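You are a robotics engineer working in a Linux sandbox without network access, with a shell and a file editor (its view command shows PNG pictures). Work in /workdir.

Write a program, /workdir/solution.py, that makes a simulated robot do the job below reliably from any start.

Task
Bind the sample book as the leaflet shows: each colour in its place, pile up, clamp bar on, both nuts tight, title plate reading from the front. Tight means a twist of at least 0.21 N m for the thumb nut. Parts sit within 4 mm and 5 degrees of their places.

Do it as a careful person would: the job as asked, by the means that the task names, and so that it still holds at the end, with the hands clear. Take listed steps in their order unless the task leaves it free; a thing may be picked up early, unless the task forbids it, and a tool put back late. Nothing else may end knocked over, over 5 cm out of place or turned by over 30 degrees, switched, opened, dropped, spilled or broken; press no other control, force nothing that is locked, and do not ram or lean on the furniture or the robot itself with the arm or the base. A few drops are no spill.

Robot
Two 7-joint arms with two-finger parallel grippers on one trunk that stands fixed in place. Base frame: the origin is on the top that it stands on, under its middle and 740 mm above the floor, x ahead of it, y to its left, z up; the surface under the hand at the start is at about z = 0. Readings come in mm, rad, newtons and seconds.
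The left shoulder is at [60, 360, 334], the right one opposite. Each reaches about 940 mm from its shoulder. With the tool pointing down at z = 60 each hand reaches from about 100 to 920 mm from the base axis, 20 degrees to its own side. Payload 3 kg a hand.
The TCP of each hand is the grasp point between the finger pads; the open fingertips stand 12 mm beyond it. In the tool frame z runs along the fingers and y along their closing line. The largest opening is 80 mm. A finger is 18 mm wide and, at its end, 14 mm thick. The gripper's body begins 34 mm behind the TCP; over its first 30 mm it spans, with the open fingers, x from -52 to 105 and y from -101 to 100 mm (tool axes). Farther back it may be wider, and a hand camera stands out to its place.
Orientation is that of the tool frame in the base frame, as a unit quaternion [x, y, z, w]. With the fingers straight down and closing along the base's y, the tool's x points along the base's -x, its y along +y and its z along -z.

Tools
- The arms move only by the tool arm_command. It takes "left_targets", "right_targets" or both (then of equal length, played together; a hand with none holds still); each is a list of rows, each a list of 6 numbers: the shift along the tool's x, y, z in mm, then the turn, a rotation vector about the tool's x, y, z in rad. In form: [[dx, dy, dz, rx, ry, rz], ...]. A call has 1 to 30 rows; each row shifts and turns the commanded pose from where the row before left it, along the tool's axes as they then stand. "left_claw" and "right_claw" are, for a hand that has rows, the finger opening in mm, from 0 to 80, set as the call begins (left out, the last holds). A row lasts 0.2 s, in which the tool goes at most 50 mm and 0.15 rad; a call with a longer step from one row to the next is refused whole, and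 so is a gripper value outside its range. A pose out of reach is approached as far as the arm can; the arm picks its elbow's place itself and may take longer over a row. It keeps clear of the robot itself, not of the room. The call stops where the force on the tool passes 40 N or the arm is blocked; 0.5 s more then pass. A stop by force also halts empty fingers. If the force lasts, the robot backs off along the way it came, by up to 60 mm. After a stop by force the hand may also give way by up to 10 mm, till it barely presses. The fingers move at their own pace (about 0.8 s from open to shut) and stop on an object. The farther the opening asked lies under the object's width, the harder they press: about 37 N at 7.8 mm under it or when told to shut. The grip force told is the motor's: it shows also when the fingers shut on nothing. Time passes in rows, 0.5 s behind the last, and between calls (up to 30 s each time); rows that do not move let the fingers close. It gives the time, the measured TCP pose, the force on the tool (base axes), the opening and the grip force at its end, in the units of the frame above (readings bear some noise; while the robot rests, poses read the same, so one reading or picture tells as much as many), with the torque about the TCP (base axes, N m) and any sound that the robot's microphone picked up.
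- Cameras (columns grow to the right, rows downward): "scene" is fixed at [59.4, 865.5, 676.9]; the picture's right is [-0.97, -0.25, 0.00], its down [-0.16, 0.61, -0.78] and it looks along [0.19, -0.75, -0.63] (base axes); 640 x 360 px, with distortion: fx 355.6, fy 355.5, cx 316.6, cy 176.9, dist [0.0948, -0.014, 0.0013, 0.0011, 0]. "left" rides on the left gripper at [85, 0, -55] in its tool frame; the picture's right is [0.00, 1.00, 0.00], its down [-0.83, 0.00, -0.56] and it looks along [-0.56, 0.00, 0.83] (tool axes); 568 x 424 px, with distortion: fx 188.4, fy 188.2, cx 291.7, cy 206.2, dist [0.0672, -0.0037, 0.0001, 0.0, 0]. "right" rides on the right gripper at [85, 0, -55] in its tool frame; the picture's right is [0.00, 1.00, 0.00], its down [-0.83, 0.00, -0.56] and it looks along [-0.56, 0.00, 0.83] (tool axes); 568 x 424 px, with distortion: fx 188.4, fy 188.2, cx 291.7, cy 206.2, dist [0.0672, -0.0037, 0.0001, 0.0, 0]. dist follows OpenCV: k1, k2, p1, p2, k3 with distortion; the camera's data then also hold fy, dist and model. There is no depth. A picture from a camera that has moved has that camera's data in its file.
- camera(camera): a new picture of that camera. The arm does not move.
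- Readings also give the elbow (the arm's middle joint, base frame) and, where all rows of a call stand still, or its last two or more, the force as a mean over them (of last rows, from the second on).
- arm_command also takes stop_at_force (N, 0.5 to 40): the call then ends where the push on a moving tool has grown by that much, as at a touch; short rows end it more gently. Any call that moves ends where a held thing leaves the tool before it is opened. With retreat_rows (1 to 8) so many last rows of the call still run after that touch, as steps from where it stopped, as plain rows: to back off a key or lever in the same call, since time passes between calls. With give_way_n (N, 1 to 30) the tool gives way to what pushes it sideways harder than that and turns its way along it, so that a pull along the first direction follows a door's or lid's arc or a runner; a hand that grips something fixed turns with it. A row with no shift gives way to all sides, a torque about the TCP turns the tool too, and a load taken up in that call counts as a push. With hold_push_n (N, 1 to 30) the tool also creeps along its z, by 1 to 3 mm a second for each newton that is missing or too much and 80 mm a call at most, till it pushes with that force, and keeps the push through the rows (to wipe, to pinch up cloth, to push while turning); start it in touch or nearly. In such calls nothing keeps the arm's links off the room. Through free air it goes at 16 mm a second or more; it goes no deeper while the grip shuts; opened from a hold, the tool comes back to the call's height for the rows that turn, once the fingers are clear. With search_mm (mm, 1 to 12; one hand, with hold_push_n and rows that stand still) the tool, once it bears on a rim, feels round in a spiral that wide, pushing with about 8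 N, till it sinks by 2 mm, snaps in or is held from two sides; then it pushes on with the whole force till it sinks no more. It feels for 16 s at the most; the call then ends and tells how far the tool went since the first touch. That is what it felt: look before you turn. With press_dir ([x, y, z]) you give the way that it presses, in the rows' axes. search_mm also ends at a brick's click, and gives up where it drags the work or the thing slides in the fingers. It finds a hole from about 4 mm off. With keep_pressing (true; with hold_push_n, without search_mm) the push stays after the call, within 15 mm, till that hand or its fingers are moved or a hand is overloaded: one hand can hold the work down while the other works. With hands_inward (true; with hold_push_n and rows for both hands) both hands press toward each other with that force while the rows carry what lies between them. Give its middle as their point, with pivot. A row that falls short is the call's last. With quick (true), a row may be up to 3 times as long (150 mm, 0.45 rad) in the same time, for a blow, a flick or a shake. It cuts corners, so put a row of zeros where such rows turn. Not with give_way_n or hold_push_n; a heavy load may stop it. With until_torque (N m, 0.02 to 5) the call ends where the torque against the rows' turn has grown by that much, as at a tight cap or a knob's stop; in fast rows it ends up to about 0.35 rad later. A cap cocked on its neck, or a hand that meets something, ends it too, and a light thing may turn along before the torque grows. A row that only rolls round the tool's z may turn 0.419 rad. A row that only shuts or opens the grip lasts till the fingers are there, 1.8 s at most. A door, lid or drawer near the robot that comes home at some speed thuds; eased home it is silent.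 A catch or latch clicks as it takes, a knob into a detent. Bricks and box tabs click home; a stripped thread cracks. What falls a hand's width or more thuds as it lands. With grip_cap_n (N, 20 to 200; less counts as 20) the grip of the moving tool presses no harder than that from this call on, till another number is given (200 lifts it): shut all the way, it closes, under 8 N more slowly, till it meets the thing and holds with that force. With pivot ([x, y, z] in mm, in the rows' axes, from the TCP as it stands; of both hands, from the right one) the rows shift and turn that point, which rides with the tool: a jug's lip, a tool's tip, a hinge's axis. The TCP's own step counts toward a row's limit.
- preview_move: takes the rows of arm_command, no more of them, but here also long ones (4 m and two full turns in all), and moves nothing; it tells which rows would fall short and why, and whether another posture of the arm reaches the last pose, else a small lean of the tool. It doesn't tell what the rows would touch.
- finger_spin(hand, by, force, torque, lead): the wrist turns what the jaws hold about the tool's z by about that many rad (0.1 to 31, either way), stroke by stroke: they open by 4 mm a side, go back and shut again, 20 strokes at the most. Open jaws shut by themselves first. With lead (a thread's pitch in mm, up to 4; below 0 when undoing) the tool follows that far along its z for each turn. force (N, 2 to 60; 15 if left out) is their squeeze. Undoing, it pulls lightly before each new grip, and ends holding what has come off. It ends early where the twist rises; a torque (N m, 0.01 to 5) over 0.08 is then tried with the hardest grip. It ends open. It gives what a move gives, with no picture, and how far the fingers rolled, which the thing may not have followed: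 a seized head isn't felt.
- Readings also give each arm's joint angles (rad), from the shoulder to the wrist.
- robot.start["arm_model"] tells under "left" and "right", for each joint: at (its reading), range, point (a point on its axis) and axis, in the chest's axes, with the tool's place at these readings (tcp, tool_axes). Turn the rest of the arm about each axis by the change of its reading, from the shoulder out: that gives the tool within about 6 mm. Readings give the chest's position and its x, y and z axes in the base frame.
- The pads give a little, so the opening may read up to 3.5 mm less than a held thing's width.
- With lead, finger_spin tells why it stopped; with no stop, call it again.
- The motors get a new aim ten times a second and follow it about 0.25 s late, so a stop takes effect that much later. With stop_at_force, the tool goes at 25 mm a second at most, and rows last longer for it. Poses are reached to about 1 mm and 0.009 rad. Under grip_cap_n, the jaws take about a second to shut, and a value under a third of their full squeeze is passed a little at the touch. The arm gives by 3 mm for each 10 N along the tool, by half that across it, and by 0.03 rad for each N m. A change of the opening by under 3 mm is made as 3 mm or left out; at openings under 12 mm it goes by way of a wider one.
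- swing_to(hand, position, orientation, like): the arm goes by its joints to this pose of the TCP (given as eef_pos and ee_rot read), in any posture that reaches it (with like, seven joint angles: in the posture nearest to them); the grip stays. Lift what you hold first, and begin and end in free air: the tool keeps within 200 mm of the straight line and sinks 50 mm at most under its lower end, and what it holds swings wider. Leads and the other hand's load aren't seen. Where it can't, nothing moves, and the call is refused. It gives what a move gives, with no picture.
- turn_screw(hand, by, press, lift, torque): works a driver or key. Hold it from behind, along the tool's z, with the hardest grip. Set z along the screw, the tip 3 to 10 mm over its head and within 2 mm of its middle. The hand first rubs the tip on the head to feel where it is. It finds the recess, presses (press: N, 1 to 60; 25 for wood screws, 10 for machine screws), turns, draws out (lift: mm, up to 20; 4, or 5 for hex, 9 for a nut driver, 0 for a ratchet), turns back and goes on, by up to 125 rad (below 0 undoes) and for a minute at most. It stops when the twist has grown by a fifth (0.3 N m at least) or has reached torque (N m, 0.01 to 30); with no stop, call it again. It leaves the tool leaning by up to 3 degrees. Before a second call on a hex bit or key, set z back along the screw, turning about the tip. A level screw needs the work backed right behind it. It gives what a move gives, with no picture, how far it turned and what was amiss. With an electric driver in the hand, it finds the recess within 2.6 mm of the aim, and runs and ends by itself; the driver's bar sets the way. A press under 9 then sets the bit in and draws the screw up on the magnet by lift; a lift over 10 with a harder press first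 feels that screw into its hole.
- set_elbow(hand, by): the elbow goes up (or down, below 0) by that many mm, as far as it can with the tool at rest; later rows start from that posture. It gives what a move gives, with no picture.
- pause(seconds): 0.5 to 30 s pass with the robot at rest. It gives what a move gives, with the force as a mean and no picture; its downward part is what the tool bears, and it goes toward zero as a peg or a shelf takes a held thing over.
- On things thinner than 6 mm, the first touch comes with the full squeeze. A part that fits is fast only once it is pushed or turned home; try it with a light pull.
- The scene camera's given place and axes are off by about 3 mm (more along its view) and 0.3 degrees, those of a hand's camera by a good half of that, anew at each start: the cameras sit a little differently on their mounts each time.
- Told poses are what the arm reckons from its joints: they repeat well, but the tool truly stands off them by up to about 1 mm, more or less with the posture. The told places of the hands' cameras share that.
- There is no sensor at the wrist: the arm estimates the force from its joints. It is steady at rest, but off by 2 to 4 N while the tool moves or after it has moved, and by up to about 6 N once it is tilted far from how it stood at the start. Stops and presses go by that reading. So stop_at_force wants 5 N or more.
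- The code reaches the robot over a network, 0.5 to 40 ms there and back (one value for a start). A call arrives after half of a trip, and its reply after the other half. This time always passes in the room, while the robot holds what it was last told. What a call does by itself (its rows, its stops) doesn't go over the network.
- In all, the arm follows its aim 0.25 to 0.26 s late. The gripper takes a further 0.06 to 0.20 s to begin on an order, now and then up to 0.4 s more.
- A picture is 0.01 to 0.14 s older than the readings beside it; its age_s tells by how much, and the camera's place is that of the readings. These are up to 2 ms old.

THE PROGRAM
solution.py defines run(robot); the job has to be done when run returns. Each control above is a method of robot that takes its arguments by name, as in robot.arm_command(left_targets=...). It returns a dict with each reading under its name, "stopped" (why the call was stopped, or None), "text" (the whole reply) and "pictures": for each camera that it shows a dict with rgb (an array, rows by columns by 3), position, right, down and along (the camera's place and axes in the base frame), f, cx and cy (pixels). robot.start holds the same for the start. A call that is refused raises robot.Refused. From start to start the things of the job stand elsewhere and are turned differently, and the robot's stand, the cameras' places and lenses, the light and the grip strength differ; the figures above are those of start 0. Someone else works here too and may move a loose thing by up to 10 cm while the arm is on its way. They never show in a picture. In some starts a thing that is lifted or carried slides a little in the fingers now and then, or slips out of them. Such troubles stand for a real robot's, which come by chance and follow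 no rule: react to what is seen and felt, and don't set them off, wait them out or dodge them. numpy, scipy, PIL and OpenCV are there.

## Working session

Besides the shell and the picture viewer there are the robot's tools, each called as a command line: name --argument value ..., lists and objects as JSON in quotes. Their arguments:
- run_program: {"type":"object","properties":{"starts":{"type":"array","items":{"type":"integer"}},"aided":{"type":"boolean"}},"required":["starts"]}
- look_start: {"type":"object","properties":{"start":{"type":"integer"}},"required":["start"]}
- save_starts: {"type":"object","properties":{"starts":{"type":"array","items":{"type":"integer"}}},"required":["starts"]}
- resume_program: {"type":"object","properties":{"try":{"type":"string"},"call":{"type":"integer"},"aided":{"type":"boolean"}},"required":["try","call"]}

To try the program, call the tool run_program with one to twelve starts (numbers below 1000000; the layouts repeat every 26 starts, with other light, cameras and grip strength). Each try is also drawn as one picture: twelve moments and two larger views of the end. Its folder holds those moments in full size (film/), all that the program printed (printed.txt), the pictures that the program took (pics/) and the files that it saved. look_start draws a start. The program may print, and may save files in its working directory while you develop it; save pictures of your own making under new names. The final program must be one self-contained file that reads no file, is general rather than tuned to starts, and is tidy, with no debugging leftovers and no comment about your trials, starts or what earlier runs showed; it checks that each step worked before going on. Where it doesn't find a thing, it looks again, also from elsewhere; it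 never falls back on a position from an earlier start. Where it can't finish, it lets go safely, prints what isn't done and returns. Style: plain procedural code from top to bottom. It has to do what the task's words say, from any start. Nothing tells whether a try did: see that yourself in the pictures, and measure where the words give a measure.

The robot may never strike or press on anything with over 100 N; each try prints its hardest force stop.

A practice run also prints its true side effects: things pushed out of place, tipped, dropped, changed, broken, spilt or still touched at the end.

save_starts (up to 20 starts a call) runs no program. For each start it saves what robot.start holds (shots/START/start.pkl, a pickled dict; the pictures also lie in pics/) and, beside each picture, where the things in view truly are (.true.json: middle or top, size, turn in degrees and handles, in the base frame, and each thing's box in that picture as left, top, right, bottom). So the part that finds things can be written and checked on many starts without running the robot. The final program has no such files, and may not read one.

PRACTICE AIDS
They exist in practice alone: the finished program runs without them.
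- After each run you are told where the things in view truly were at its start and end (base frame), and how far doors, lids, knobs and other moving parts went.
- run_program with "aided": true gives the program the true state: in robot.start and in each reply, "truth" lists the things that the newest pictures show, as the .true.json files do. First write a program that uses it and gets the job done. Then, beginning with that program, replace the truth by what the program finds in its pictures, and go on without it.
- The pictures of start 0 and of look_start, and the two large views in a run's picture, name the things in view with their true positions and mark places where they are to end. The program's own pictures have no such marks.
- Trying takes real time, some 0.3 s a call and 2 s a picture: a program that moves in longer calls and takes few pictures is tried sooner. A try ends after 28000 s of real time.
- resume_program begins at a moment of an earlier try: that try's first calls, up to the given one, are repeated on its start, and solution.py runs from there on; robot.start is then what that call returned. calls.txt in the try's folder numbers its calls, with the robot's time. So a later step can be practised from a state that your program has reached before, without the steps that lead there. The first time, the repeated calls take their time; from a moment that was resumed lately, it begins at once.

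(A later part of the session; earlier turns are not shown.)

```bash
cd /workdir; ls; ls dev; wc -l dev/p1.py dev/p2.py; cat dev/p2.py
```

```text
dev
pics
runs
shots
solution.py
start0
a.png
b.png
base0.py
base1.py
base2.py
base3.py
build.py
c32.npy
cache
cal.py
cols.pkl
cols.py
dbg.py
ed1.py
ed2.py
ed3.py
ed4.py
ed5.py
feas.py
final_038.py
final_043.py
hard.pkl
hardgen.py
held.py
held.txt
l0.png
lg.sh
lie1.py
lie2.py
lie3.pkl
lie3.py
lie4.py
lie5.py
lie6.pkl
lie6.py
lie7.py
lie8.py
look1.py
m0.png
m1.png
m2.png
meas.py
meas2.py
mock.py
moves.py
moves.txt
p1.py
p1_026.bak
p1_027.bak
p1_030.bak
p1_031.bak
p1_034.bak
p1_042.bak
p1_a.bak
p2.py
p2_026.bak
p2_027.bak
p2_030.bak
p2_030b.bak
p2_031.bak
p2_034.bak
p2_042.bak
plan.py
post.pkl
reach.py
seen.py
sheet.py
sitst.py
solution_031.py
st213.pkl
stage2.pkl
t1.py
t10.py
t11.py
t12.py
t13.py
t14.py
t15.py
t16.py
t17.py
t18.py
t19.py
t2.py
t20.py
t21.py
t22.py
t23.py
t24.py
t25.py
t26.py
t27.py
t28.py
t29.py
t3.py
t30.py
t31.py
t32.py
t33.py
t34.py
t35.py
t36.py
t37.py
t4.py
t5.py
t6.py
t7.py
t8.py
t9.py
tab.py
text.py
text2.py
vis.py
x1.py
x10.py
x11.py
x12.py
x2.py
x5.py
x6.py
x7.py
x8.py
x9.py
  603 dev/p1.py
 1102 dev/p2.py
 1705 total


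# ---------------------------------------------------------------- room to move

# The hand without its fingers: body, side box, camera, wrist. Each is x0, x1, y0, y1, z0, z1 in the tool frame.
HAND_BOXES = [(-30, 30, -101, 101, -115, -34), (-52, -30, -20, 20, -90, -50), (30, 112, -20, 20, -100, -50),
              (-65, 65, -65, 65, -260, -115)]
PATIENCE = 1000         # seconds that one part may take
LEANS = (0, 8, 15, -8, -15, -22, 23, 30, 40, -26, 47)       # the last two only to turn a nut over
BACK_OFF = 70           # a grip begins and ends this far back along the fingers
# The ways that a hand may take, from the most direct one on: least height, least and greatest radius.
DETOURS = ((0, 0, 999), (125, 0, 999), (125, 380, 999), (125, 380, 420), (200, 380, 420), (330, 330, 999), (330, 380, 420))


def place_of(job, name):
    return job["board"] @ frame(*PARTS[name]["place"])


def lies_of(name):
    """The names of all the ways in which this same part may lie, face up first."""
    step = PARTS[name].get("step", name)
    return [lie for lie, part in PARTS.items() if part.get("step", lie) == step]


def lie_now(job, name):
    """The name of the lie in which this part was last seen; None if it is missing."""
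    return next((lie for lie in lies_of(name) if lie in job["loose"]), None)


def top_points(part, pose):
    """Points on a part's top, as rows of x, y, z and a radius of nought."""
    length, width, height = part["size"]
    if part["kind"] == "nut":
        points = np.vstack([ring(14, 12) + [0, 0, height], ring(14, 12) + [0, 0, 5], ring(7, 6)])
    else:
        points = lattice(np.linspace(-length / 2, length / 2, length // 9 + 1),
                         np.linspace(-width / 2, width / 2, width // 9 + 1), (height,))
    return np.column_stack([moved(pose, points), np.zeros(len(points))])


def obstacles(job, without=None):
    """Everything that a hand must keep off, as balls: rows of x, y, z and radius."""
    def balls(points, radius):
        return np.column_stack([points, np.full(len(points), radius)])

    heights = np.arange(0, 420, 15)
    found = [balls(lattice((60,), (-360, 360), heights), 101), balls(lattice((0,), (0,), heights), 33)]
    if job["board"] is not None:
        posts = [(POST_X, y, z) for y, tip in POSTS for z in np.arange(tip - 3, 10, -6)]
        found += [top_points(BOARD, job["board"]), balls(moved(job["board"], posts), 3)]
    if job["leaflet"] is not None:
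        face = np.array([LEAFLET_UP * up + [0, y, 0] for up in np.arange(0, 298, 16.5) for y in range(-210, 211, 15)])
        stand = [(x, y, z) for x, y, z in lattice(range(0, 194, 16), (-210, 210), range(0, 266, 16)) if x > z * 0.51]
        found.append(balls(moved(job["leaflet"], np.vstack([face, stand])), 4))
    found += [top_points(PARTS[name], pose) for name, pose in {**job["loose"], **job["placed"]}.items() if name != without]
    return np.vstack(found)


def distance_to_boxes(pose, boxes, balls):
    boxes, local = np.array(boxes, float), (balls[:, :3] - pose[:3, 3]) @ pose[:3, :3]
    out = np.maximum(boxes[:, None, ::2] - local, local - boxes[:, None, 1::2])
    return (np.linalg.norm(np.maximum(out, 0), axis=2) + np.minimum(out.max(2), 0) - balls[:, 3]).min(initial=99)


def wrist_of(hand, tool):
    """Where the wrist is with the elbow up."""
    along = tool[:3, 2]
    flange = tool[:3, 3] - 207 * along
    outward = flange - SHOULDER[hand]
    outward -= (outward @ along) * along
    return flange - 88 * outward / np.linalg.norm(outward)


def to_polar(hand, tool):
    """A tool pose about its own shoulder: radius, bearing, height, turn of the wrist, lean."""
    x, y = tool[:2, 3] - SHOULDER[hand][:2]
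    bearing = np.degrees(np.arctan2(y, x))
    turn = wrap(yaw_of(tool) - bearing, -180 - 45 * SIDE[hand])
    return np.array([np.hypot(x, y), bearing, tool[2, 3], turn, np.degrees(np.arctan2(tool[2, 0], -tool[2, 2]))])


def from_polar(hand, polar):
    radius, bearing, height, turn, lean = polar
    x, y, _ = SHOULDER[hand] + moved(frame(yaw=bearing), [radius, 0, 0])
    return tool_pose((x, y, height), bearing + turn, lean)


def in_reach(hand, tool, slack=0):
    stretch = np.linalg.norm(wrist_of(hand, tool) - SHOULDER[hand])
    turn = to_polar(hand, tool)[3] * SIDE[hand]
    x, y, _ = tool[:3, 3] - 207 * tool[:3, 2]
    through_trunk = x < 40 - slack and y * SIDE[hand] < 0
    return 213 - slack < stretch < 700 + slack and -195 - slack < turn < 105 + slack and not through_trunk


def clearance(job, hand, tool, gap, balls, load=None):
    """The least room between the hand, its forearm or its load and the things around.
    load is a part and its pose in the tool frame."""
    boxes = HAND_BOXES + [(*box[:5], min(box[5], 8.5)) for box in finger_boxes(gap)]     # the tips may come near a surface
    near = balls[np.linalg.norm(balls[:, :3] - moved(tool, [0, 0, -100]), axis=1) < 200 + balls[:, 3]]
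    corners = moved(tool, np.vstack([box_corners(box) for box in HAND_BOXES]))
    room = min(distance_to_boxes(tool, boxes, near), corners[:, 2].min())
    if load is not None:
        slim = np.column_stack([near[:, :3], near[:, 3].clip(0, 70)])
        room = min(room, distance_to_boxes(tool @ load[1], [part_box(load[0])], slim))
        corners = np.vstack([corners, moved(tool @ load[1], box_corners(part_box(load[0])))])
    if job["table"] is not None:
        low = corners[corners[:, 2] < 280]
        room = min(room, job["table"][0] + 405 - corners[:, 0].max(), 690 - np.abs(low[:, 1] - job["table"][1]).max(initial=0))
    wrist = wrist_of(hand, tool)
    half = np.linalg.norm(wrist - SHOULDER[hand]) / 2
    elbow = (wrist + SHOULDER[hand]) / 2 + [0, 0, np.sqrt(max(355 ** 2 - half ** 2, 0))]
    tall = balls[(balls[:, 2] > 100) & (balls[:, 3] < 10), :3]
    for share in (0, 0.2, 0.4):
        room = min(room, np.linalg.norm(tall - wrist - share * (elbow - wrist), axis=1).min(initial=999) - 75)
    return room


# ---------------------------------------------------------------- moving

def tool_now(job, hand):
    pose = frame(*job["reading"][hand + "_eef_pos"])
    pose[:3, :3] = Rotation.from_quat(job["reading"][hand + "_ee_rot"]).as_matrix()
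    return pose


def gap_now(job, hand):
    return job["reading"][hand + "_finger_gap"]


def rows_through(poses, pace, turn=0.14):
    rows = []
    for start, end in zip(poses, poses[1:]):
        shift = start[:3, :3].T @ (end[:3, 3] - start[:3, 3])
        spin = Rotation.from_matrix(start[:3, :3].T @ end[:3, :3]).as_rotvec()
        count = int(np.ceil(max(1, np.linalg.norm(shift) / pace, np.linalg.norm(spin) / turn)))
        for k in range(count):
            step = Rotation.from_rotvec(-spin * k / count).apply(shift / count)
            rows.append([float(value) for value in (*step, *spin / count)])
    return rows


def close_by(one, two):
    return np.linalg.norm((one - two)[:3, 3]) < 8 and np.abs(one - two)[:3, :3].max() < 0.1


def command(job, hand, rows, **options):
    """Play rows; False if the arm was stopped or fell short on the way."""
    for first in range(0, len(rows), 30):
        aim = tool_now(job, hand)
        for row in rows[first:first + 30]:
            aim = aim @ nudge([*row[:3], *np.degrees(row[3:])])
        try:
            job["reading"] = job["robot"].arm_command(**{hand + "_targets": rows[first:first + 30]}, **options)
        except job["robot"].Refused:
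            return False
        if job["reading"]["stopped"] or not close_by(tool_now(job, hand), aim):
            return False
    return True


def move(job, hand, poses, pace=45.0, **options):
    """Go through the poses in straight lines, pace mm in each row."""
    return command(job, hand, rows_through([tool_now(job, hand), *poses], pace), **options)


def shift(job, hand, by, pace=20.0, **options):
    return move(job, hand, [frame(*by) @ tool_now(job, hand)], pace, **options)


def settle(job, hand, goal):
    """Go to a nearby pose and take out what the arm falls short by."""
    for _ in range(4):
        if not move(job, hand, [goal], 15):
            return False
        left = inverse(goal) @ tool_now(job, hand)
        if np.linalg.norm(moved(left, ring(40, 4))[:, :2] - ring(40, 4)[:, :2], axis=1).max() < 0.55:
            break
    return True


def set_fingers(job, hand, gap, **options):
    command(job, hand, [[0.0] * 6], **{hand + "_claw": float(np.clip(gap, 0, 80))}, **options)


def arm_can(job, hand, poses):
    """Whether the arm itself can go through these poses from where it is."""
    rows = rows_through([tool_now(job, hand), *poses], 4000, 7)
    try:
        return "every row is in reach" in job["robot"].preview_move(**{hand + "_targets": rows})["text"]
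    except job["robot"].Refused:
        return False


def sweep(hand, corners):
    """Poses a row apart along a chain of polar poses."""
    poses = []
    for start, end in zip(corners, corners[1:]):
        step = end - start
        length = np.linalg.norm([step[0], step[2], np.radians(step[1]) * max(start[0], end[0])])
        count = int(np.ceil(max(length / 40, np.hypot(step[1] + step[3], step[4]) / 7.5)))
        poses += [from_polar(hand, start + step * k / count) for k in range(1, count + 1)]
    return poses


def way_out(hand, end, floor, inner, outer, stretch):
    """Polar poses from one end of a route up to the height floor and in between two radii. An end beside the trunk
    is left toward the front: upright through the gap at the arm's own side, and stretched at the far side,
    since the elbow then swings out the right way."""
    radius, bearing, height, turn, lean = end
    front, beside_trunk = -58 * SIDE[hand], bearing * SIDE[hand] < -68
    if beside_trunk and stretch and radius < 300:
        past = bearing - 12 * SIDE[hand]
        return [end, (245, past, 330, turn, lean), (245, past, 330, 0, 0), (245, front, 330, 0, 0), (380, front / 2, 330, 0, 0)]
    bends = [(np.clip(radius, inner, outer), bearing)]
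    if beside_trunk and stretch:
        bends = [(radius, bearing), (max(radius, 570), front), (np.clip(radius, inner, outer), front)]
    return [end] + [(*bend, max(height, floor), turn, lean) for bend in bends]


def routes(hand, start, goal):
    """Chains of polar poses from start to goal, the lowest first."""
    beside_trunk = min(start[1] * SIDE[hand], goal[1] * SIDE[hand]) < -68
    for stretch in (True, False) if beside_trunk else (False,):
        for bounds in DETOURS:
            yield np.array(way_out(hand, start, *bounds, stretch) + way_out(hand, goal, *bounds, stretch)[::-1])


def travel(job, hand, goal, load=None, then=(), without=None):
    """Take the hand to a pose in free air by the lowest clear way, if it can go on from there through then.
    False if there is no such way or the arm was stopped."""
    now, balls, gap = tool_now(job, hand), obstacles(job, without), gap_now(job, hand)
    room = min(12, clearance(job, hand, now, gap, balls, load) - 1, clearance(job, hand, goal, gap, balls, load) - 1)
    for corners in routes(hand, to_polar(hand, now), to_polar(hand, goal)):
        poses = sweep(hand, corners) + [goal]
        if (all(in_reach(hand, pose, 8) for pose in poses[2:])
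                and all(clearance(job, hand, pose, gap, balls, load) >= room for pose in poses)
                and arm_can(job, hand, poses[::-(len(poses) // 24 + 1)][::-1] + list(then))):
            return move(job, hand, poses)
    return False


def park(job, hand):
    """Put an empty hand out of the way, high up at its own side, with the elbow up."""
    goal = from_polar(hand, (400, 62 * SIDE[hand], 340, 0, 0))
    if close_by(tool_now(job, hand), goal):
        return
    arrived = travel(job, hand, goal) or move(job, hand, [tool_now(job, hand) @ frame(z=-60)], 20) and travel(job, hand, goal)
    if arrived and job["reading"][hand + "_elbow"][2] < 600:
        with contextlib.suppress(job["robot"].Refused):
            job["reading"] = job["robot"].set_elbow(hand=hand, by=300)


def other(hand):
    return "left" if hand == "right" else "right"


# ---------------------------------------------------------------- looking

SURVEY = ((400, 60, 340, 0, 35), (420, 22, 340, 0, 30), (500, 8, 350, 0, 8), (420, -22, 340, 0, 30), (420, -62, 340, 0, 30))
SECOND_SURVEY = ((380, 35, 330, -70, 25), (560, 25, 330, -90, 25), (520, -5, 330, -150, 30), (380, -5, 330, -70, 25),
                 (400, -45, 330, -120, 25), (480, -50, 330, 20, 10))
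SURE = {"swatch": 1.05, "bar": 1.35, "nut": 1.35, "plate": 1.15, "board": 1.2,       # least trust for a finding to count
        "swatch back": 1.3, "plate back": 1.3, "edge": 1.3}


def look(job, hand):
    picture = job["robot"].camera(camera=hand)["pictures"][hand]
    return make_view(picture, tool_now(job, hand), gap_now(job, hand), job["mount"][hand])


def tour(job, stops):
    """Pictures from a row of high poses, by one hand after the other: a list of (hand, view)."""
    views = []
    for hand, side in SIDE.items():
        park(job, other(hand))
        for stop in stops:
            if travel(job, hand, from_polar(hand, np.array(stop) * [1, side, 1, side, 1])):
                views.append((hand, look(job, hand)))
    return views


def on_this_table(job, pose):
    return (np.abs(pose[:2, 3] - job["table"]) < (400, 600)).all()


def laid_flat(view, pose, floor=0.0):
    """A pose moved along the line of sight to lie flat on the table, or at the height of another floor."""
    eye = view["pose"][:3, 3]
    x, y, _ = eye + (pose[:3, 3] - eye) * (eye[2] - floor) / (eye[2] - pose[2, 3])
    return frame(x, y, floor, yaw_of(pose))


def perches(job, view, nut):
    """The upright poses on the table or on the book in which a nut shows where this one does."""
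    eye, middle = view["pose"][:3, 3], moved(nut, NUT_MIDDLE)
    tops = np.vstack([top_points(BOARD, job["board"])]
                     + [top_points(PARTS[name], pose) for name, pose in job["placed"].items()])
< truncated lines 432-916 >
...t that is held face down to the other hand, which takes it from the opposite side.
    Returns the hand that holds it then, the name of its lie in that hand, and the grip."""
    part, taker, face_up = PARTS[name], other(hand), lies_of(name)[0]
    height, turn = part["size"][2], 180 * round(yaw_of(grip) / 180)
    pose = tool_pose((380, 0, 300), -90 * SIDE[hand], -90) @ inverse(tool_pose((0, 0, height / 2), turn))
    new_grip = grip_pose(PARTS[face_up], grip[0, 3] - np.copysign(28, grip[0, 3]), turn, 0)
    tools = {hand: pose @ grip, taker: pose @ nudge([0, 0, height, 180, 0, 0]) @ new_grip}
    ways = {each: [tool_pose((380, 290 * side, 260), -90 * side), tool_pose((380, 160 * side, 260), -90 * side, -45),
                   tools[each] @ frame(z=-BACK_OFF), tools[each]] for each, side in SIDE.items()}
    passed = False
    if (travel(job, hand, ways[hand][0], (part, inverse(grip)), ways[hand][1:], name)
            and travel(job, taker, ways[taker][0], then=ways[taker][1:])):
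        if (move(job, hand, ways[hand][1:], 30) and holds(job, hand, name) and move(job, taker, ways[taker][1:3], 30)
                and move(job, taker, ways[taker][3:], 5, stop_at_force=8)):
            set_fingers(job, taker, 0)
            passed = holds(job, taker, name)
        set_fingers(job, hand if passed else taker, 80)
        for each in (hand, taker) if passed else (taker, hand):
            nearest = np.argmin([np.linalg.norm(tool - tool_now(job, each)) for tool in ways[each][:3]])
            move(job, each, ways[each][nearest::-1], 30)
    park(job, hand if passed else taker)
    if not passed:
        return hand, name, grip
    job["loose"][face_up] = job["loose"].pop(name)
    return taker, face_up, new_grip


def turn_up(job, name):
    """Take a part that lies face down or stands on its edge, and lay it down another way up."""
    hand, grip = take(job, name) or (None, None)
    if hand is None:
        return
    if PARTS[name]["kind"] != "edge" and tilt_of(grip) > 163:       # a slanting grip leaves no room for other fingers
        hand, name, grip = hand_over(job, hand, name, grip)
    if holds(job, hand, name):
        lay_down(job, hand, name, grip)
    else:
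        look_below(job, hand, name)


# ---------------------------------------------------------------- setting parts in their places

def fit_board(job, view, guess, judge=min):
    """Bring the board's pose up to date from a view over it and a guess. False if its edges do not agree."""
    level = frame(*guess[:2, 3], 0, yaw_of(guess))
    for name in job["placed"]:
        view = hide(view, moved(level @ frame(*PARTS[name]["place"]), box_corners(part_box(PARTS[name]))), 2)
    board, agreed = fit(view, BOARD, level, (5, 5, 1.5, 0.12, 0.12, 3), judge=judge)
    if agreed < 0.7:
        return False
    job["board"] = board
    job["placed"] = {name: place_of(job, name) for name in job["placed"]}
    return True


def board_views(job, hand):
    """Views of the board from one side after another with an empty hand; each brings its pose up to date."""
    for yaw, height in ((0, 165), (-70, 165), (40, 165), (-30, 260)):
        if travel(job, hand, tool_pose((*job["board"][:2, 3], height), yaw * SIDE[hand])):
            view = look(job, hand)
            found = find_board(job, hand, view)[1]
            if any(fit_board(job, view, guess) for guess in (job["board"], found, found @ frame(-8), found @ frame(8))):
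                yield view


def fit_held(view, name, grip):
    """The pose of a held part, which may have slid or tipped in the fingers; None if it cannot be made out."""
    part, best = PARTS[name], (None, 0.5)
    spread, enough = ((1.5, 1.5, 3, 1, 1, 1), 0.6) if part["kind"] == "nut" else ((4, 1.5, 3, 0.5, 4, 1.5), 0.8)
    slips = lattice((0, 4, -4), (0, 4, 8), (0, 6, -6, 13, -13, 22, -22))
    for slide, sag, tip in slips[np.argsort(np.abs(slips) @ [1.5, 1, 1])]:
        guess = frame(z=-sag) @ view["tool"] @ nudge([slide, 0, 0, 0, tip, 0]) @ inverse(grip)
        pose, agreed = fit_closely(view, part, guess, spread)
        slid = np.linalg.norm(moved(pose, grip[:3, 3]) - view["tool"][:3, 3])
        best = max(best, (pose, agreed - 0.015 * slid), key=lambda entry: entry[1])
        if best[1] > enough:
            break
    return best[0]


def line_up(job, hand, name, grip):
    """Carry a part over the board and measure both in one picture. Returns the true grip and the seat, or None."""
    part = PARTS[name]
    seat = seat_for(job, name, hand, grip)
    if seat is None or not travel(job, hand, viewing_pose(job, seat @ grip, seat), (part, inverse(grip)), without=name):
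        return None
    view = look(job, hand)
    pose = fit_held(view, name, grip) if holds(job, hand, name) else None
    if pose is None or not fit_board(job, hide(view, moved(pose, box_corners(part_box(part))), 4), job["board"], max):
        return None         # the part may hide or shade the board's ends, so the sides alone will do
    if part["kind"] == "nut":
        pose = view["tool"] @ frame(*moved(inverse(view["tool"]), pose[:3, 3])) @ nudge([0, 0, 0, 0, 180, 0])
    grip = inverse(pose) @ view["tool"]
    seat = seat_for(job, name, hand, grip)
    return None if seat is None else (grip, seat)


def sink(job, hand, goal, depth, pace, force):
    """Go down to so many mm above a pose, or till something is in the way. Returns the height left."""
    move(job, hand, [frame(z=depth) @ goal], pace, stop_at_force=force)
    return (tool_now(job, hand) - goal)[2, 3]


TRIES = np.vstack([np.zeros((1, 3)), ring(1.4, 6)[[3, 0, 4, 1, 2, 5]], ring(2.7, 12)[[6, 0, 7, 1, 5, 11, 8, 2, 4, 10, 3, 9]]])


def feel_in(job, hand, name, grip, seat, top, through, turns=(0,)):
    """Dip a held part toward its seat at one spot after another, from above the height top, till it gets below
    the height through. Where it goes in part of the way, the further turns are tried. Returns the tool's goal, or None."""
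    for x, y, _ in TRIES:
        for turn in turns:
            aim = frame(x, y) @ seat @ frame(yaw=turn) @ grip
            if not settle(job, hand, frame(z=top + 5) @ aim) or not holds(job, hand, name):
                return None
            height = sink(job, hand, aim, through - 4, 2, 6)
            if height < through:
                return aim
            shift(job, hand, (0, 0, top + 5 - height), 5)
            if turn == 0 and height > top - 1.1:
                break
    return None


def thread_on(job, hand, name, grip, seat):
    """Lower a swatch or the bar over its posts. False if its holes did not find them."""
    tips = [job["board"][2, 3] + tip - seat[2, 3] for tip in sorted({tip for _, tip in POSTS})]
    aim = feel_in(job, hand, name, grip, seat, tips[1], tips[0] - 4)
    if aim is None:
        return False
    if any(sink(job, hand, aim, -2, 4, force) < 7 for force in (7, 12, 16)):
        return True
    move(job, hand, [frame(z=tips[1] + 5) @ aim], 5)
    return False


def set_on_post(job, hand, name, grip, seat):
    """Set a nut over the tip of its post, down to where the thread begins."""
    tip = job["board"][2, 3] + POST_TOP - seat[2, 3]
    return feel_in(job, hand, name, grip, seat, tip, tip - 4) is not None


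def set_in_pocket(job, hand, name, grip, seat):
    """Feel how high the plate stands on the pocket's rim, then find where it sinks in."""
    beside = frame(4) @ seat @ grip
    if not (move(job, hand, [frame(z=25) @ beside], 20) and settle(job, hand, frame(z=12) @ beside)):
        return False
    rim = sink(job, hand, beside, -1, 2, 6)
    shift(job, hand, (0, 0, 5), 5)
    if feel_in(job, hand, name, grip, seat, rim, rim - 3, (0, 1, -1)) is not None:
        return True
    shift(job, hand, (0, 0, 70))
    return False


def put_in(job, hand, name, grip):
    """Set a held part in its place. Returns its pose there, still in the fingers; or None, with the hand empty."""
    lower = {"nut": set_on_post, "plate": set_in_pocket}.get(PARTS[name]["kind"], thread_on)
    needs_new_grip = seat_for(job, name, hand, grip) is None
    for _ in range(3):
        lined = line_up(job, hand, name, grip)
        if lined is None:
            break
        grip, seat = lined
        if move(job, hand, [frame(z=92 - seat[2, 3]) @ seat @ grip], 25) and lower(job, hand, name, grip, seat):
            return tool_now(job, hand) @ inverse(grip)
        if not holds(job, hand, name):
            break
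    if not holds(job, hand, name):
        look_below(job, hand, name)
        return None
    lay_down(job, hand, name, grip)
    if not needs_new_grip:
        park(job, other(hand))
        next(board_views(job, hand), None)
    return None


def sits(job, hand, name):
    """Look, if need be from several sides, whether a part lies in its place."""
    for view in board_views(job, hand):
        pose, agreed = fit_closely(view, PARTS[name], place_of(job, name), (3, 3, 1, 1, 1, 2))
        if agreed > 0.55 and in_place(job, name, pose):
            return True
    return False


# ---------------------------------------------------------------- tightening

WOUND_BACK = {"left": 30, "right": 95}      # the wrist's turn where a stroke begins
FREE_RUN = 4.6 * 360                        # a nut takes more turning than this to reach the bar
NUT_SQUEEZE = 26                            # N; the fingers slip round the head at about 0.015 N m for each N


def twist_now(job, hand):
    return job["reading"][hand + "_ft_torque"][2]


def stroke_start(hand, nut, above=0):
    """The tool round a nut on its post, with the wrist wound back."""
    return from_polar(hand, (*to_polar(hand, nut)[:2], BAR_SEAT + 30 + above, WOUND_BACK[hand], 0))


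def stroke_so_far(job, hand):
    return WOUND_BACK[hand] - to_polar(hand, tool_now(job, hand))[3]


def come_round(job, name):
    """Bring open fingers down round a nut that is on its post. Returns the hand, or None."""
    for hand in SIDE:
        park(job, other(hand))
        if travel(job, hand, stroke_start(hand, place_of(job, name), 40)):
            set_fingers(job, hand, 44)
            if shift(job, hand, (0, 0, -40), 5, stop_at_force=7):
                return hand
            let_go(job, hand, 44)
    return None


def draw_tight(job, hand, free):
    """Turn a nut on in small steps till the fingers climb from the flats of its head, which forces them apart,
    and the twist has passed the mark. The twist counts from free, which it reads while a nut runs freely.
    It is noisy, so without that slip it must pass the mark by far, and by more the fewer the readings are."""
    twists, gaps = [], []
    for _ in range(26):
        command(job, hand, [[0, 0, 0, 0, 0, 0.04]])
        twists.append(twist_now(job, hand) - free)
        gaps.append(gap_now(job, hand))
        lowest = np.argmin(gaps)
        climbed = gaps[-1] > gaps[lowest] + 1.4 and len(twists) > lowest + 4
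        if climbed and np.convolve(twists[lowest:], np.ones(4) / 4, "valid").max() > TIGHT:
            return True
        if any(np.mean(twists[-count:]) > TIGHT + 0.1 + 1 / count for count in range(5, len(twists) + 1)):
            return True
        if len(twists) > 6 and np.ptp(gaps) < 0.4 and np.mean(twists[-4:]) < 0.1:
            break
    return False


def tighten(job, hand, name, pose):
    """Run a nut down its thread, stroke by stroke, till it takes the twist. The hand bears down as it turns,
    so that the board stays put. False if the twist never came or the nut was not there."""
    start, free, most = stroke_start(hand, pose), [], job["turned"] + 11 * 360
    press, ease = [[0, 0, 2, 0, 0, 0]] * 2, [[0, 0, -4, 0, 0, 0]]
    while job["turned"] < most:
        set_fingers(job, hand, 40)
        command(job, hand, [[0, 0, 0, 0, 0, np.radians(stroke_so_far(job, hand)) / -12]] * 12)
        if not settle(job, hand, start) or np.linalg.norm((tool_now(job, hand) - start)[:2, 3]) > 1.5:
            return False
        set_fingers(job, hand, 0, grip_cap_n=NUT_SQUEEZE)
        if not holds(job, hand, name):
            return False
        if command(job, hand, press + [[0, 0, 0, 0, 0, 0.2]] * 12 + ease, until_torque=0.25):
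            free.append(twist_now(job, hand))
        elif job["turned"] > FREE_RUN:
            command(job, hand, [[0, 0, (tool_now(job, hand) - start)[2, 3] / 2 + 2, 0, 0, 0]] * 2)
            tight = draw_tight(job, hand, np.median(free) if free else 0.05)
            command(job, hand, ease)
            if tight:
                return True
        job["turned"] += max(stroke_so_far(job, hand), 40)
    return False


# ---------------------------------------------------------------- the job

def located(job, name):
    """Whether it is known where a part lies, whichever way up, after looking for it if need be."""
    if lie_now(job, name) is None:
        look_for(job, name)
    return lie_now(job, name) is not None


def fit_part(job, name):
    """Take one part, set it in its place and see that it is there, and tight if it is a nut."""
    nut = PARTS[name]["kind"] == "nut"
    job.update(deadline=job["reading"]["clock"] + PATIENCE, tried=[], turned=0)
    while job["reading"]["clock"] < job["deadline"] and located(job, name):
        if name not in job["loose"]:
            turn_up(job, lie_now(job, name))
            continue
        if not in_place(job, name, job["loose"][name]):
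            job["turned"] = 0
            hand, grip = take(job, name) or (None, None)
            pose = hand and put_in(job, hand, name, grip)
        elif nut:
            hand = come_round(job, name)
            pose = hand and place_of(job, name)
        else:
            return True
        if pose is None:
            continue
        job["loose"][name] = place_of(job, name)
        tight = nut and tighten(job, hand, name, pose)
        let_go(job, hand, PARTS[name]["size"][1] + 9)
        seen = sits(job, hand, name)
        if tight or seen and not nut:
            return True
        if seen:
            job["loose"][name] = place_of(job, name)
        elif not look_for(job, name) and lie_now(job, name) is None and not nut:
            job["faults"].append(name + " went in by touch, but is not seen in its place")
            return True
    return False


def run(robot):
    job = dict(robot=robot, reading=robot.start, mount={hand: np.eye(4) for hand in SIDE}, tint={},
               board=None, leaflet=None, table=None, loose={}, placed={}, faults=[], tried=[], turned=0, deadline=0)
    if not get_bearings(job):
        print("Not done: the board or the leaflet was not found, so nothing is bound.")
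        return
    for name in STEPS:
        if not fit_part(job, name):
            break
        job["loose"].pop(name, None)
        job["placed"][name] = place_of(job, name)
    for hand in SIDE:
        park(job, hand)
    faults = job["faults"] + [name + " is not in" for name in wanted(job)]
    print("Not done: " + "; ".join(faults) + "." if faults else "The sample book is bound.")
```

```bash
cd /workdir; sed -n 270,520p dev/p2.py
```

```text
def tour(job, stops):
    """Pictures from a row of high poses, by one hand after the other: a list of (hand, view)."""
    views = []
    for hand, side in SIDE.items():
        park(job, other(hand))
        for stop in stops:
            if travel(job, hand, from_polar(hand, np.array(stop) * [1, side, 1, side, 1])):
                views.append((hand, look(job, hand)))
    return views


def on_this_table(job, pose):
    return (np.abs(pose[:2, 3] - job["table"]) < (400, 600)).all()


def laid_flat(view, pose, floor=0.0):
    """A pose moved along the line of sight to lie flat on the table, or at the height of another floor."""
    eye = view["pose"][:3, 3]
    x, y, _ = eye + (pose[:3, 3] - eye) * (eye[2] - floor) / (eye[2] - pose[2, 3])
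    return frame(x, y, floor, yaw_of(pose))


def perches(job, view, nut):
    """The upright poses on the table or on the book in which a nut shows where this one does."""
    eye, middle = view["pose"][:3, 3], moved(nut, NUT_MIDDLE)
    tops = np.vstack([top_points(BOARD, job["board"])]
                     + [top_points(PARTS[name], pose) for name, pose in job["placed"].items()])
    poses, gaps = [], []
    for floor in range(70):
        x, y, _ = eye + (middle - eye) * (eye[2] - floor - 7.5) / (eye[2] - middle[2])
        poses.append(frame(x, y, floor))
        gaps.append(abs(floor - tops[np.hypot(tops[:, 0] - x, tops[:, 1] - y) < 7, 2].max(initial=0)))
    return [pose for pose, gap in zip(poses, gaps) if gap <= max(min(gaps), 0.5)]


def spot_nuts(job, hand, view, ground, name):
    """Nuts in a view, whichever way up they lie. Where that is in doubt, upright and as last seen count for more."""
    found = []
    for score, guess in search(ground, PARTS[name], 4):
        for near in perches(job, view, guess) if score > 0.3 and on_this_table(job, guess) else ():
            for agreed, pose in fit_nut(view, job["tint"][hand], near):
                as_before = any(np.linalg.norm((last - pose)[:3, 3]) < 12 and abs(tilt_of(last) - tilt_of(pose)) < 10
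                                for last in job["loose"].values())
                if agreed > 0.65:
                    found.append((1 + agreed + 0.02 * (tilt_of(pose) < 1) + 0.05 * as_before, name, pose))
    return found


def spot(job, hand, view, names, centre=None):
    """What one view shows of the named parts that lie flat on the table, or on edge there or on the board:
    a list of (trust, name, pose)."""
    view = hide(view, leaflet_corners(job["leaflet"]))
    for name, pose in job["placed"].items():
        view = hide(view, moved(pose, box_corners(part_box(PARTS[name]))), 1)
    ground = ground_map(view, view["pose"][:3, 3] if centre is None else centre, job["tint"][hand])
    found = []
    for name in names:
        part = PARTS[name]
        if part["kind"] == "nut" and "clamp bar" in job["placed"]:      # no loose swatch is left to be taken for one
            found += spot_nuts(job, hand, view, ground, name)
            continue
        for score, pose in search(ground, part, 4 if part["kind"] == "nut" else 1):
            if score > 0.5 and on_this_table(job, pose):
                pose, agreed = fit(view, part, pose, (5, 5, 2, 0.5, 0.5, 5))
                on_board = (np.abs(moved(inverse(job["board"]), pose[:3, 3])) * 2 < BOARD["size"])[:2].all()
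                trust = score * (1 + agreed)
                if trust > SURE[part["kind"]] and abs(pose[2, 3]) < 4.5 and (part["kind"] == "edge" or not on_board):
                    found.append((trust, name, laid_flat(view, pose, BOARD_TOP * on_board)))
    return found


def spot_askew(job, hand, view, name, centre):
    """As spot, for one part that may have fallen onto other things."""
    part, found = PARTS[name], []
    view = hide(view, leaflet_corners(job["leaflet"]))
    for twin, pose in {**job["loose"], **job["placed"]}.items():
        if twin != name and PARTS[twin]["kind"] == part["kind"] == "nut":
            view = hide(view, moved(pose, box_corners(part_box(part))), 1)
    ground = ground_map(view, centre, job["tint"][hand])
    groups, (least, doubt) = probe_maps(ground, part), (0, 0) if name in STEPS else (0.85, 0.15)
    for pose in search_askew(ground, part) + ([job["loose"][name]] if name in job["loose"] else []):
        if on_this_table(job, pose):
            pose, agreed = fit(view, part, pose, (10, 10, 12, 6, 6, 6), (8, 5, 3, 1.5, 1.5))
            score = match(ground, part, groups, pose[None])[0]
            if agreed > 0.55 and score >= least and pose[2, 3] > -4 and tilt_of(pose) < 50:
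                if part["kind"] == "nut":
                    pose = min(perches(job, view, pose), key=lambda near: abs(near[2, 3] - pose[2, 3]))
                if pose[2, 3] < 3 and tilt_of(pose) < 4:
                    pose = laid_flat(view, fit(view, part, laid_flat(view, pose), (5, 5, 0.5, 0.2, 0.2, 5))[0])
                found.append((0.5 * score + 1.2 * agreed - doubt, name, pose))
    return found + (spot_nuts(job, hand, view, ground, name) if part["kind"] == "nut" else [])


def record(job, findings):
    """Enter the most trusted finding of each part; the two nuts are alike, so each keeps to its nearest."""
    done = set()
    for _, name, pose in sorted(findings, key=lambda finding: -finding[0]):
        if PARTS[name]["kind"] == "nut":
            nuts = [nut for nut in PARTS if PARTS[nut]["kind"] == "nut" and nut not in job["placed"]]
            name = min(nuts, key=lambda nut: np.linalg.norm((job["loose"][nut] - pose)[:2, 3]) if nut in job["loose"] else 25)
        if done.isdisjoint(lies_of(name)):
            done.add(name)
            job["loose"].pop(lie_now(job, name), None)
            job["loose"][name] = pose
    return done


def wanted(job):
    return [name for name in STEPS if name not in job["placed"]]


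def survey(job, views, names):
    job["loose"] = {}
    record(job, [finding for hand, view in views for finding in spot(job, hand, view, names)])


def find_board(job, hand, view):
    """The board's pose in one view with the trust in it."""
    score, pose = search(ground_map(view, view["pose"][:2, 3], job["tint"][hand]), BOARD)[0]
    pose, agreed = fit(view, BOARD, pose, (8, 8, 2, 0.3, 0.3, 5))
    return score * (1 + agreed), pose


def get_bearings(job):
    """Raise the hands, find the board and the leaflet, calibrate both cameras and find the parts."""
    for hand in SIDE:
        x, _, z = tool_now(job, hand)[:3, 3]
        shift(job, hand, (0, 0, max(380 - z, 0)), 40)
        shift(job, hand, (min(520 - x, 0), 0, 0), 40)
        set_fingers(job, hand, 80)
    for hand in ("left", "right", "left"):
        park(job, hand)
    views = []
    for stops in (SURVEY, SECOND_SURVEY):
        views += tour(job, stops)
        job["tint"] = {hand: table_tint([view for seer, view in views if seer == hand]) for hand in SIDE}
        trust, board = max((find_board(job, hand, view) for hand, view in views), key=lambda finding: finding[0])
        job["leaflet"] = find_leaflet([view for _, view in views], board)
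        if trust > SURE["board"] and job["leaflet"] is not None:
            break
    else:
        return False
    job["board"], job["table"] = board, board[:2, 3].copy()
    for hand in ("right", "left"):
        park(job, other(hand))
        above, turned = to_polar(hand, tool_pose((*job["table"], 190), 0)), []
        for turn in (60, -30, -120):
            if travel(job, hand, from_polar(hand, (*above[:3], turn * SIDE[hand], 0))):
                turned.append(look(job, hand))
        if len(turned) < 2:
            return False
        job["mount"][hand], job["board"] = calibrate(turned, job["board"])
    survey(job, [(hand, dict(view, pose=view["told"] @ job["mount"][hand])) for hand, view in views], STEPS)
    return True


def see(job, hand, name, centre):
    """Take a picture and enter what it shows. False if the named part is not among that."""
    view = look(job, hand)
    findings = spot(job, hand, view, wanted(job), centre)
    if name not in record(job, [finding for finding in findings if finding[0] > 1.55]):
        findings += spot(job, hand, view, lies_of(name)[1:], centre)
        for lie in lies_of(name):
            findings += spot_askew(job, hand, view, lie, centre) if PARTS[lie]["kind"] != "edge" else []
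        if name not in record(job, findings):
            return False
    if PARTS[name]["kind"] == "plate":
        both_ways = [by_title(view, job["loose"][name] @ frame(yaw=turn)) for turn in (0, 180)]
        job["loose"][name] = max(both_ways, key=lambda pose: lettering(view, pose))
    return True


def look_for(job, name):
    """Look for a part that is not where it was: from above its last place, over the board, then all over the table.
    False if it is not found, or is found lying another way."""
    for last in (job["loose"].pop(lie_now(job, name), job["board"]), job["board"]):
        hand = "left" if last[1, 3] > 0 else "right"
        park(job, other(hand))
        radius, bearing = to_polar(hand, last)[:2]
        for turn, height in ((0, 190), (-90, 190), (70, 200), (-160, 290)):
            polar = (np.clip(radius, 360, 520), bearing, height + max(360 - radius, 0) / 3, turn * SIDE[hand], 15)
            if travel(job, hand, from_polar(hand, polar)) and (see(job, hand, name, last[:2, 3]) or lie_now(job, name)):
                return name in job["loose"]
    views = []
    for stops in (SURVEY, SECOND_SURVEY):
        views += tour(job, stops)
        survey(job, views, wanted(job) + lies_of(name)[1:])
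        if lie_now(job, name):
            break
    return name in job["loose"]


# ---------------------------------------------------------------- choosing a grip

def grip_pose(part, along, turn, lean):
    """The tool's pose in a part's frame, with the fingertips just above its underside."""
    tips = {"plate": 5.0, "edge": 13.0}.get(part["kind"], 2.0)
    return tool_pose((along, 0, tips + 12 * np.cos(np.radians(lean)) + 9 * abs(np.sin(np.radians(lean)))), turn, lean)


def nut_grip(pose, turn, lean):
    """The tool's pose in a nut's frame, over the middle of its head however it lies."""
    x, y, z = moved(pose, NUT_HEAD)
    floor = pose[2, 3] - resting_nut(0, 0, 0, 0, tilt_of(pose))[2, 3]
    height = max(z + 5, floor + grip_pose(PARTS["first nut"], 0, 0, lean)[2, 3])
    return inverse(pose) @ tool_pose((x, y, height), yaw_of(pose) + turn, lean)


def tilt_left(grip):
    """How far a part in this grip is still tipped when the hand leans as far as it may over the table."""
    lean = wrap(np.degrees(np.arctan2(grip[2, 0], -grip[2, 2])), -170)
    return np.clip(lean, min(LEANS), max(LEANS)) - lean


def seat_for(job, name, hand, grip):
    """The pose in which this hand, with this grip, can set the part in its place; None if it cannot."""
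    if name not in STEPS:
        return None
    part, balls = PARTS[name], obstacles(job, name)
    if part["kind"] == "nut":
        upright = tilt_of(grip) > 176 and job["loose"][name][2, 3] < 2      # only on the table is that told for sure
        return place_of(job, name) @ frame(yaw=-yaw_of(grip)) if upright else None
    for turn in (0, 180) if part["kind"] == "bar" else (0,):
        seat = place_of(job, name) @ frame(yaw=turn)
        poses = [frame(z=2) @ seat @ grip, frame(z=95 - seat[2, 3]) @ seat @ grip, viewing_pose(job, seat @ grip, seat)]
        if all(in_reach(hand, pose, -5) and clearance(job, hand, pose, part["size"][1] + 8, balls) > 0.3 for pose in poses):
            return seat
    return None


def viewing_pose(job, tool, seat):
    """The tool, turned as it will be at the seat, over the board where its camera sees all four edges."""
    pose = frame(z=98 - seat[2, 3]) @ tool
    camera = moved(pose, [85, 0, -55])
    ahead = pose[:3, :3] @ [-0.56, 0, 0.83]
    aim = camera + ahead * (camera[2] - BOARD_TOP) / -ahead[2]
    return frame(*(job["board"][:2, 3] - aim[:2])) @ pose


def strain(hand, tool):
    """A small cost for a far reach or a much turned wrist."""
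    radius, _, _, turn, _ = to_polar(hand, tool)
    return max(radius - 450, 0) / 250 + abs(turn) / 250


def grips_in_reach(name, pose):
    """All the grips of a part at pose that an arm can reach, the best first: (cost, hand, grip)."""
    part = PARTS[name]
    if part["kind"] == "nut":
```

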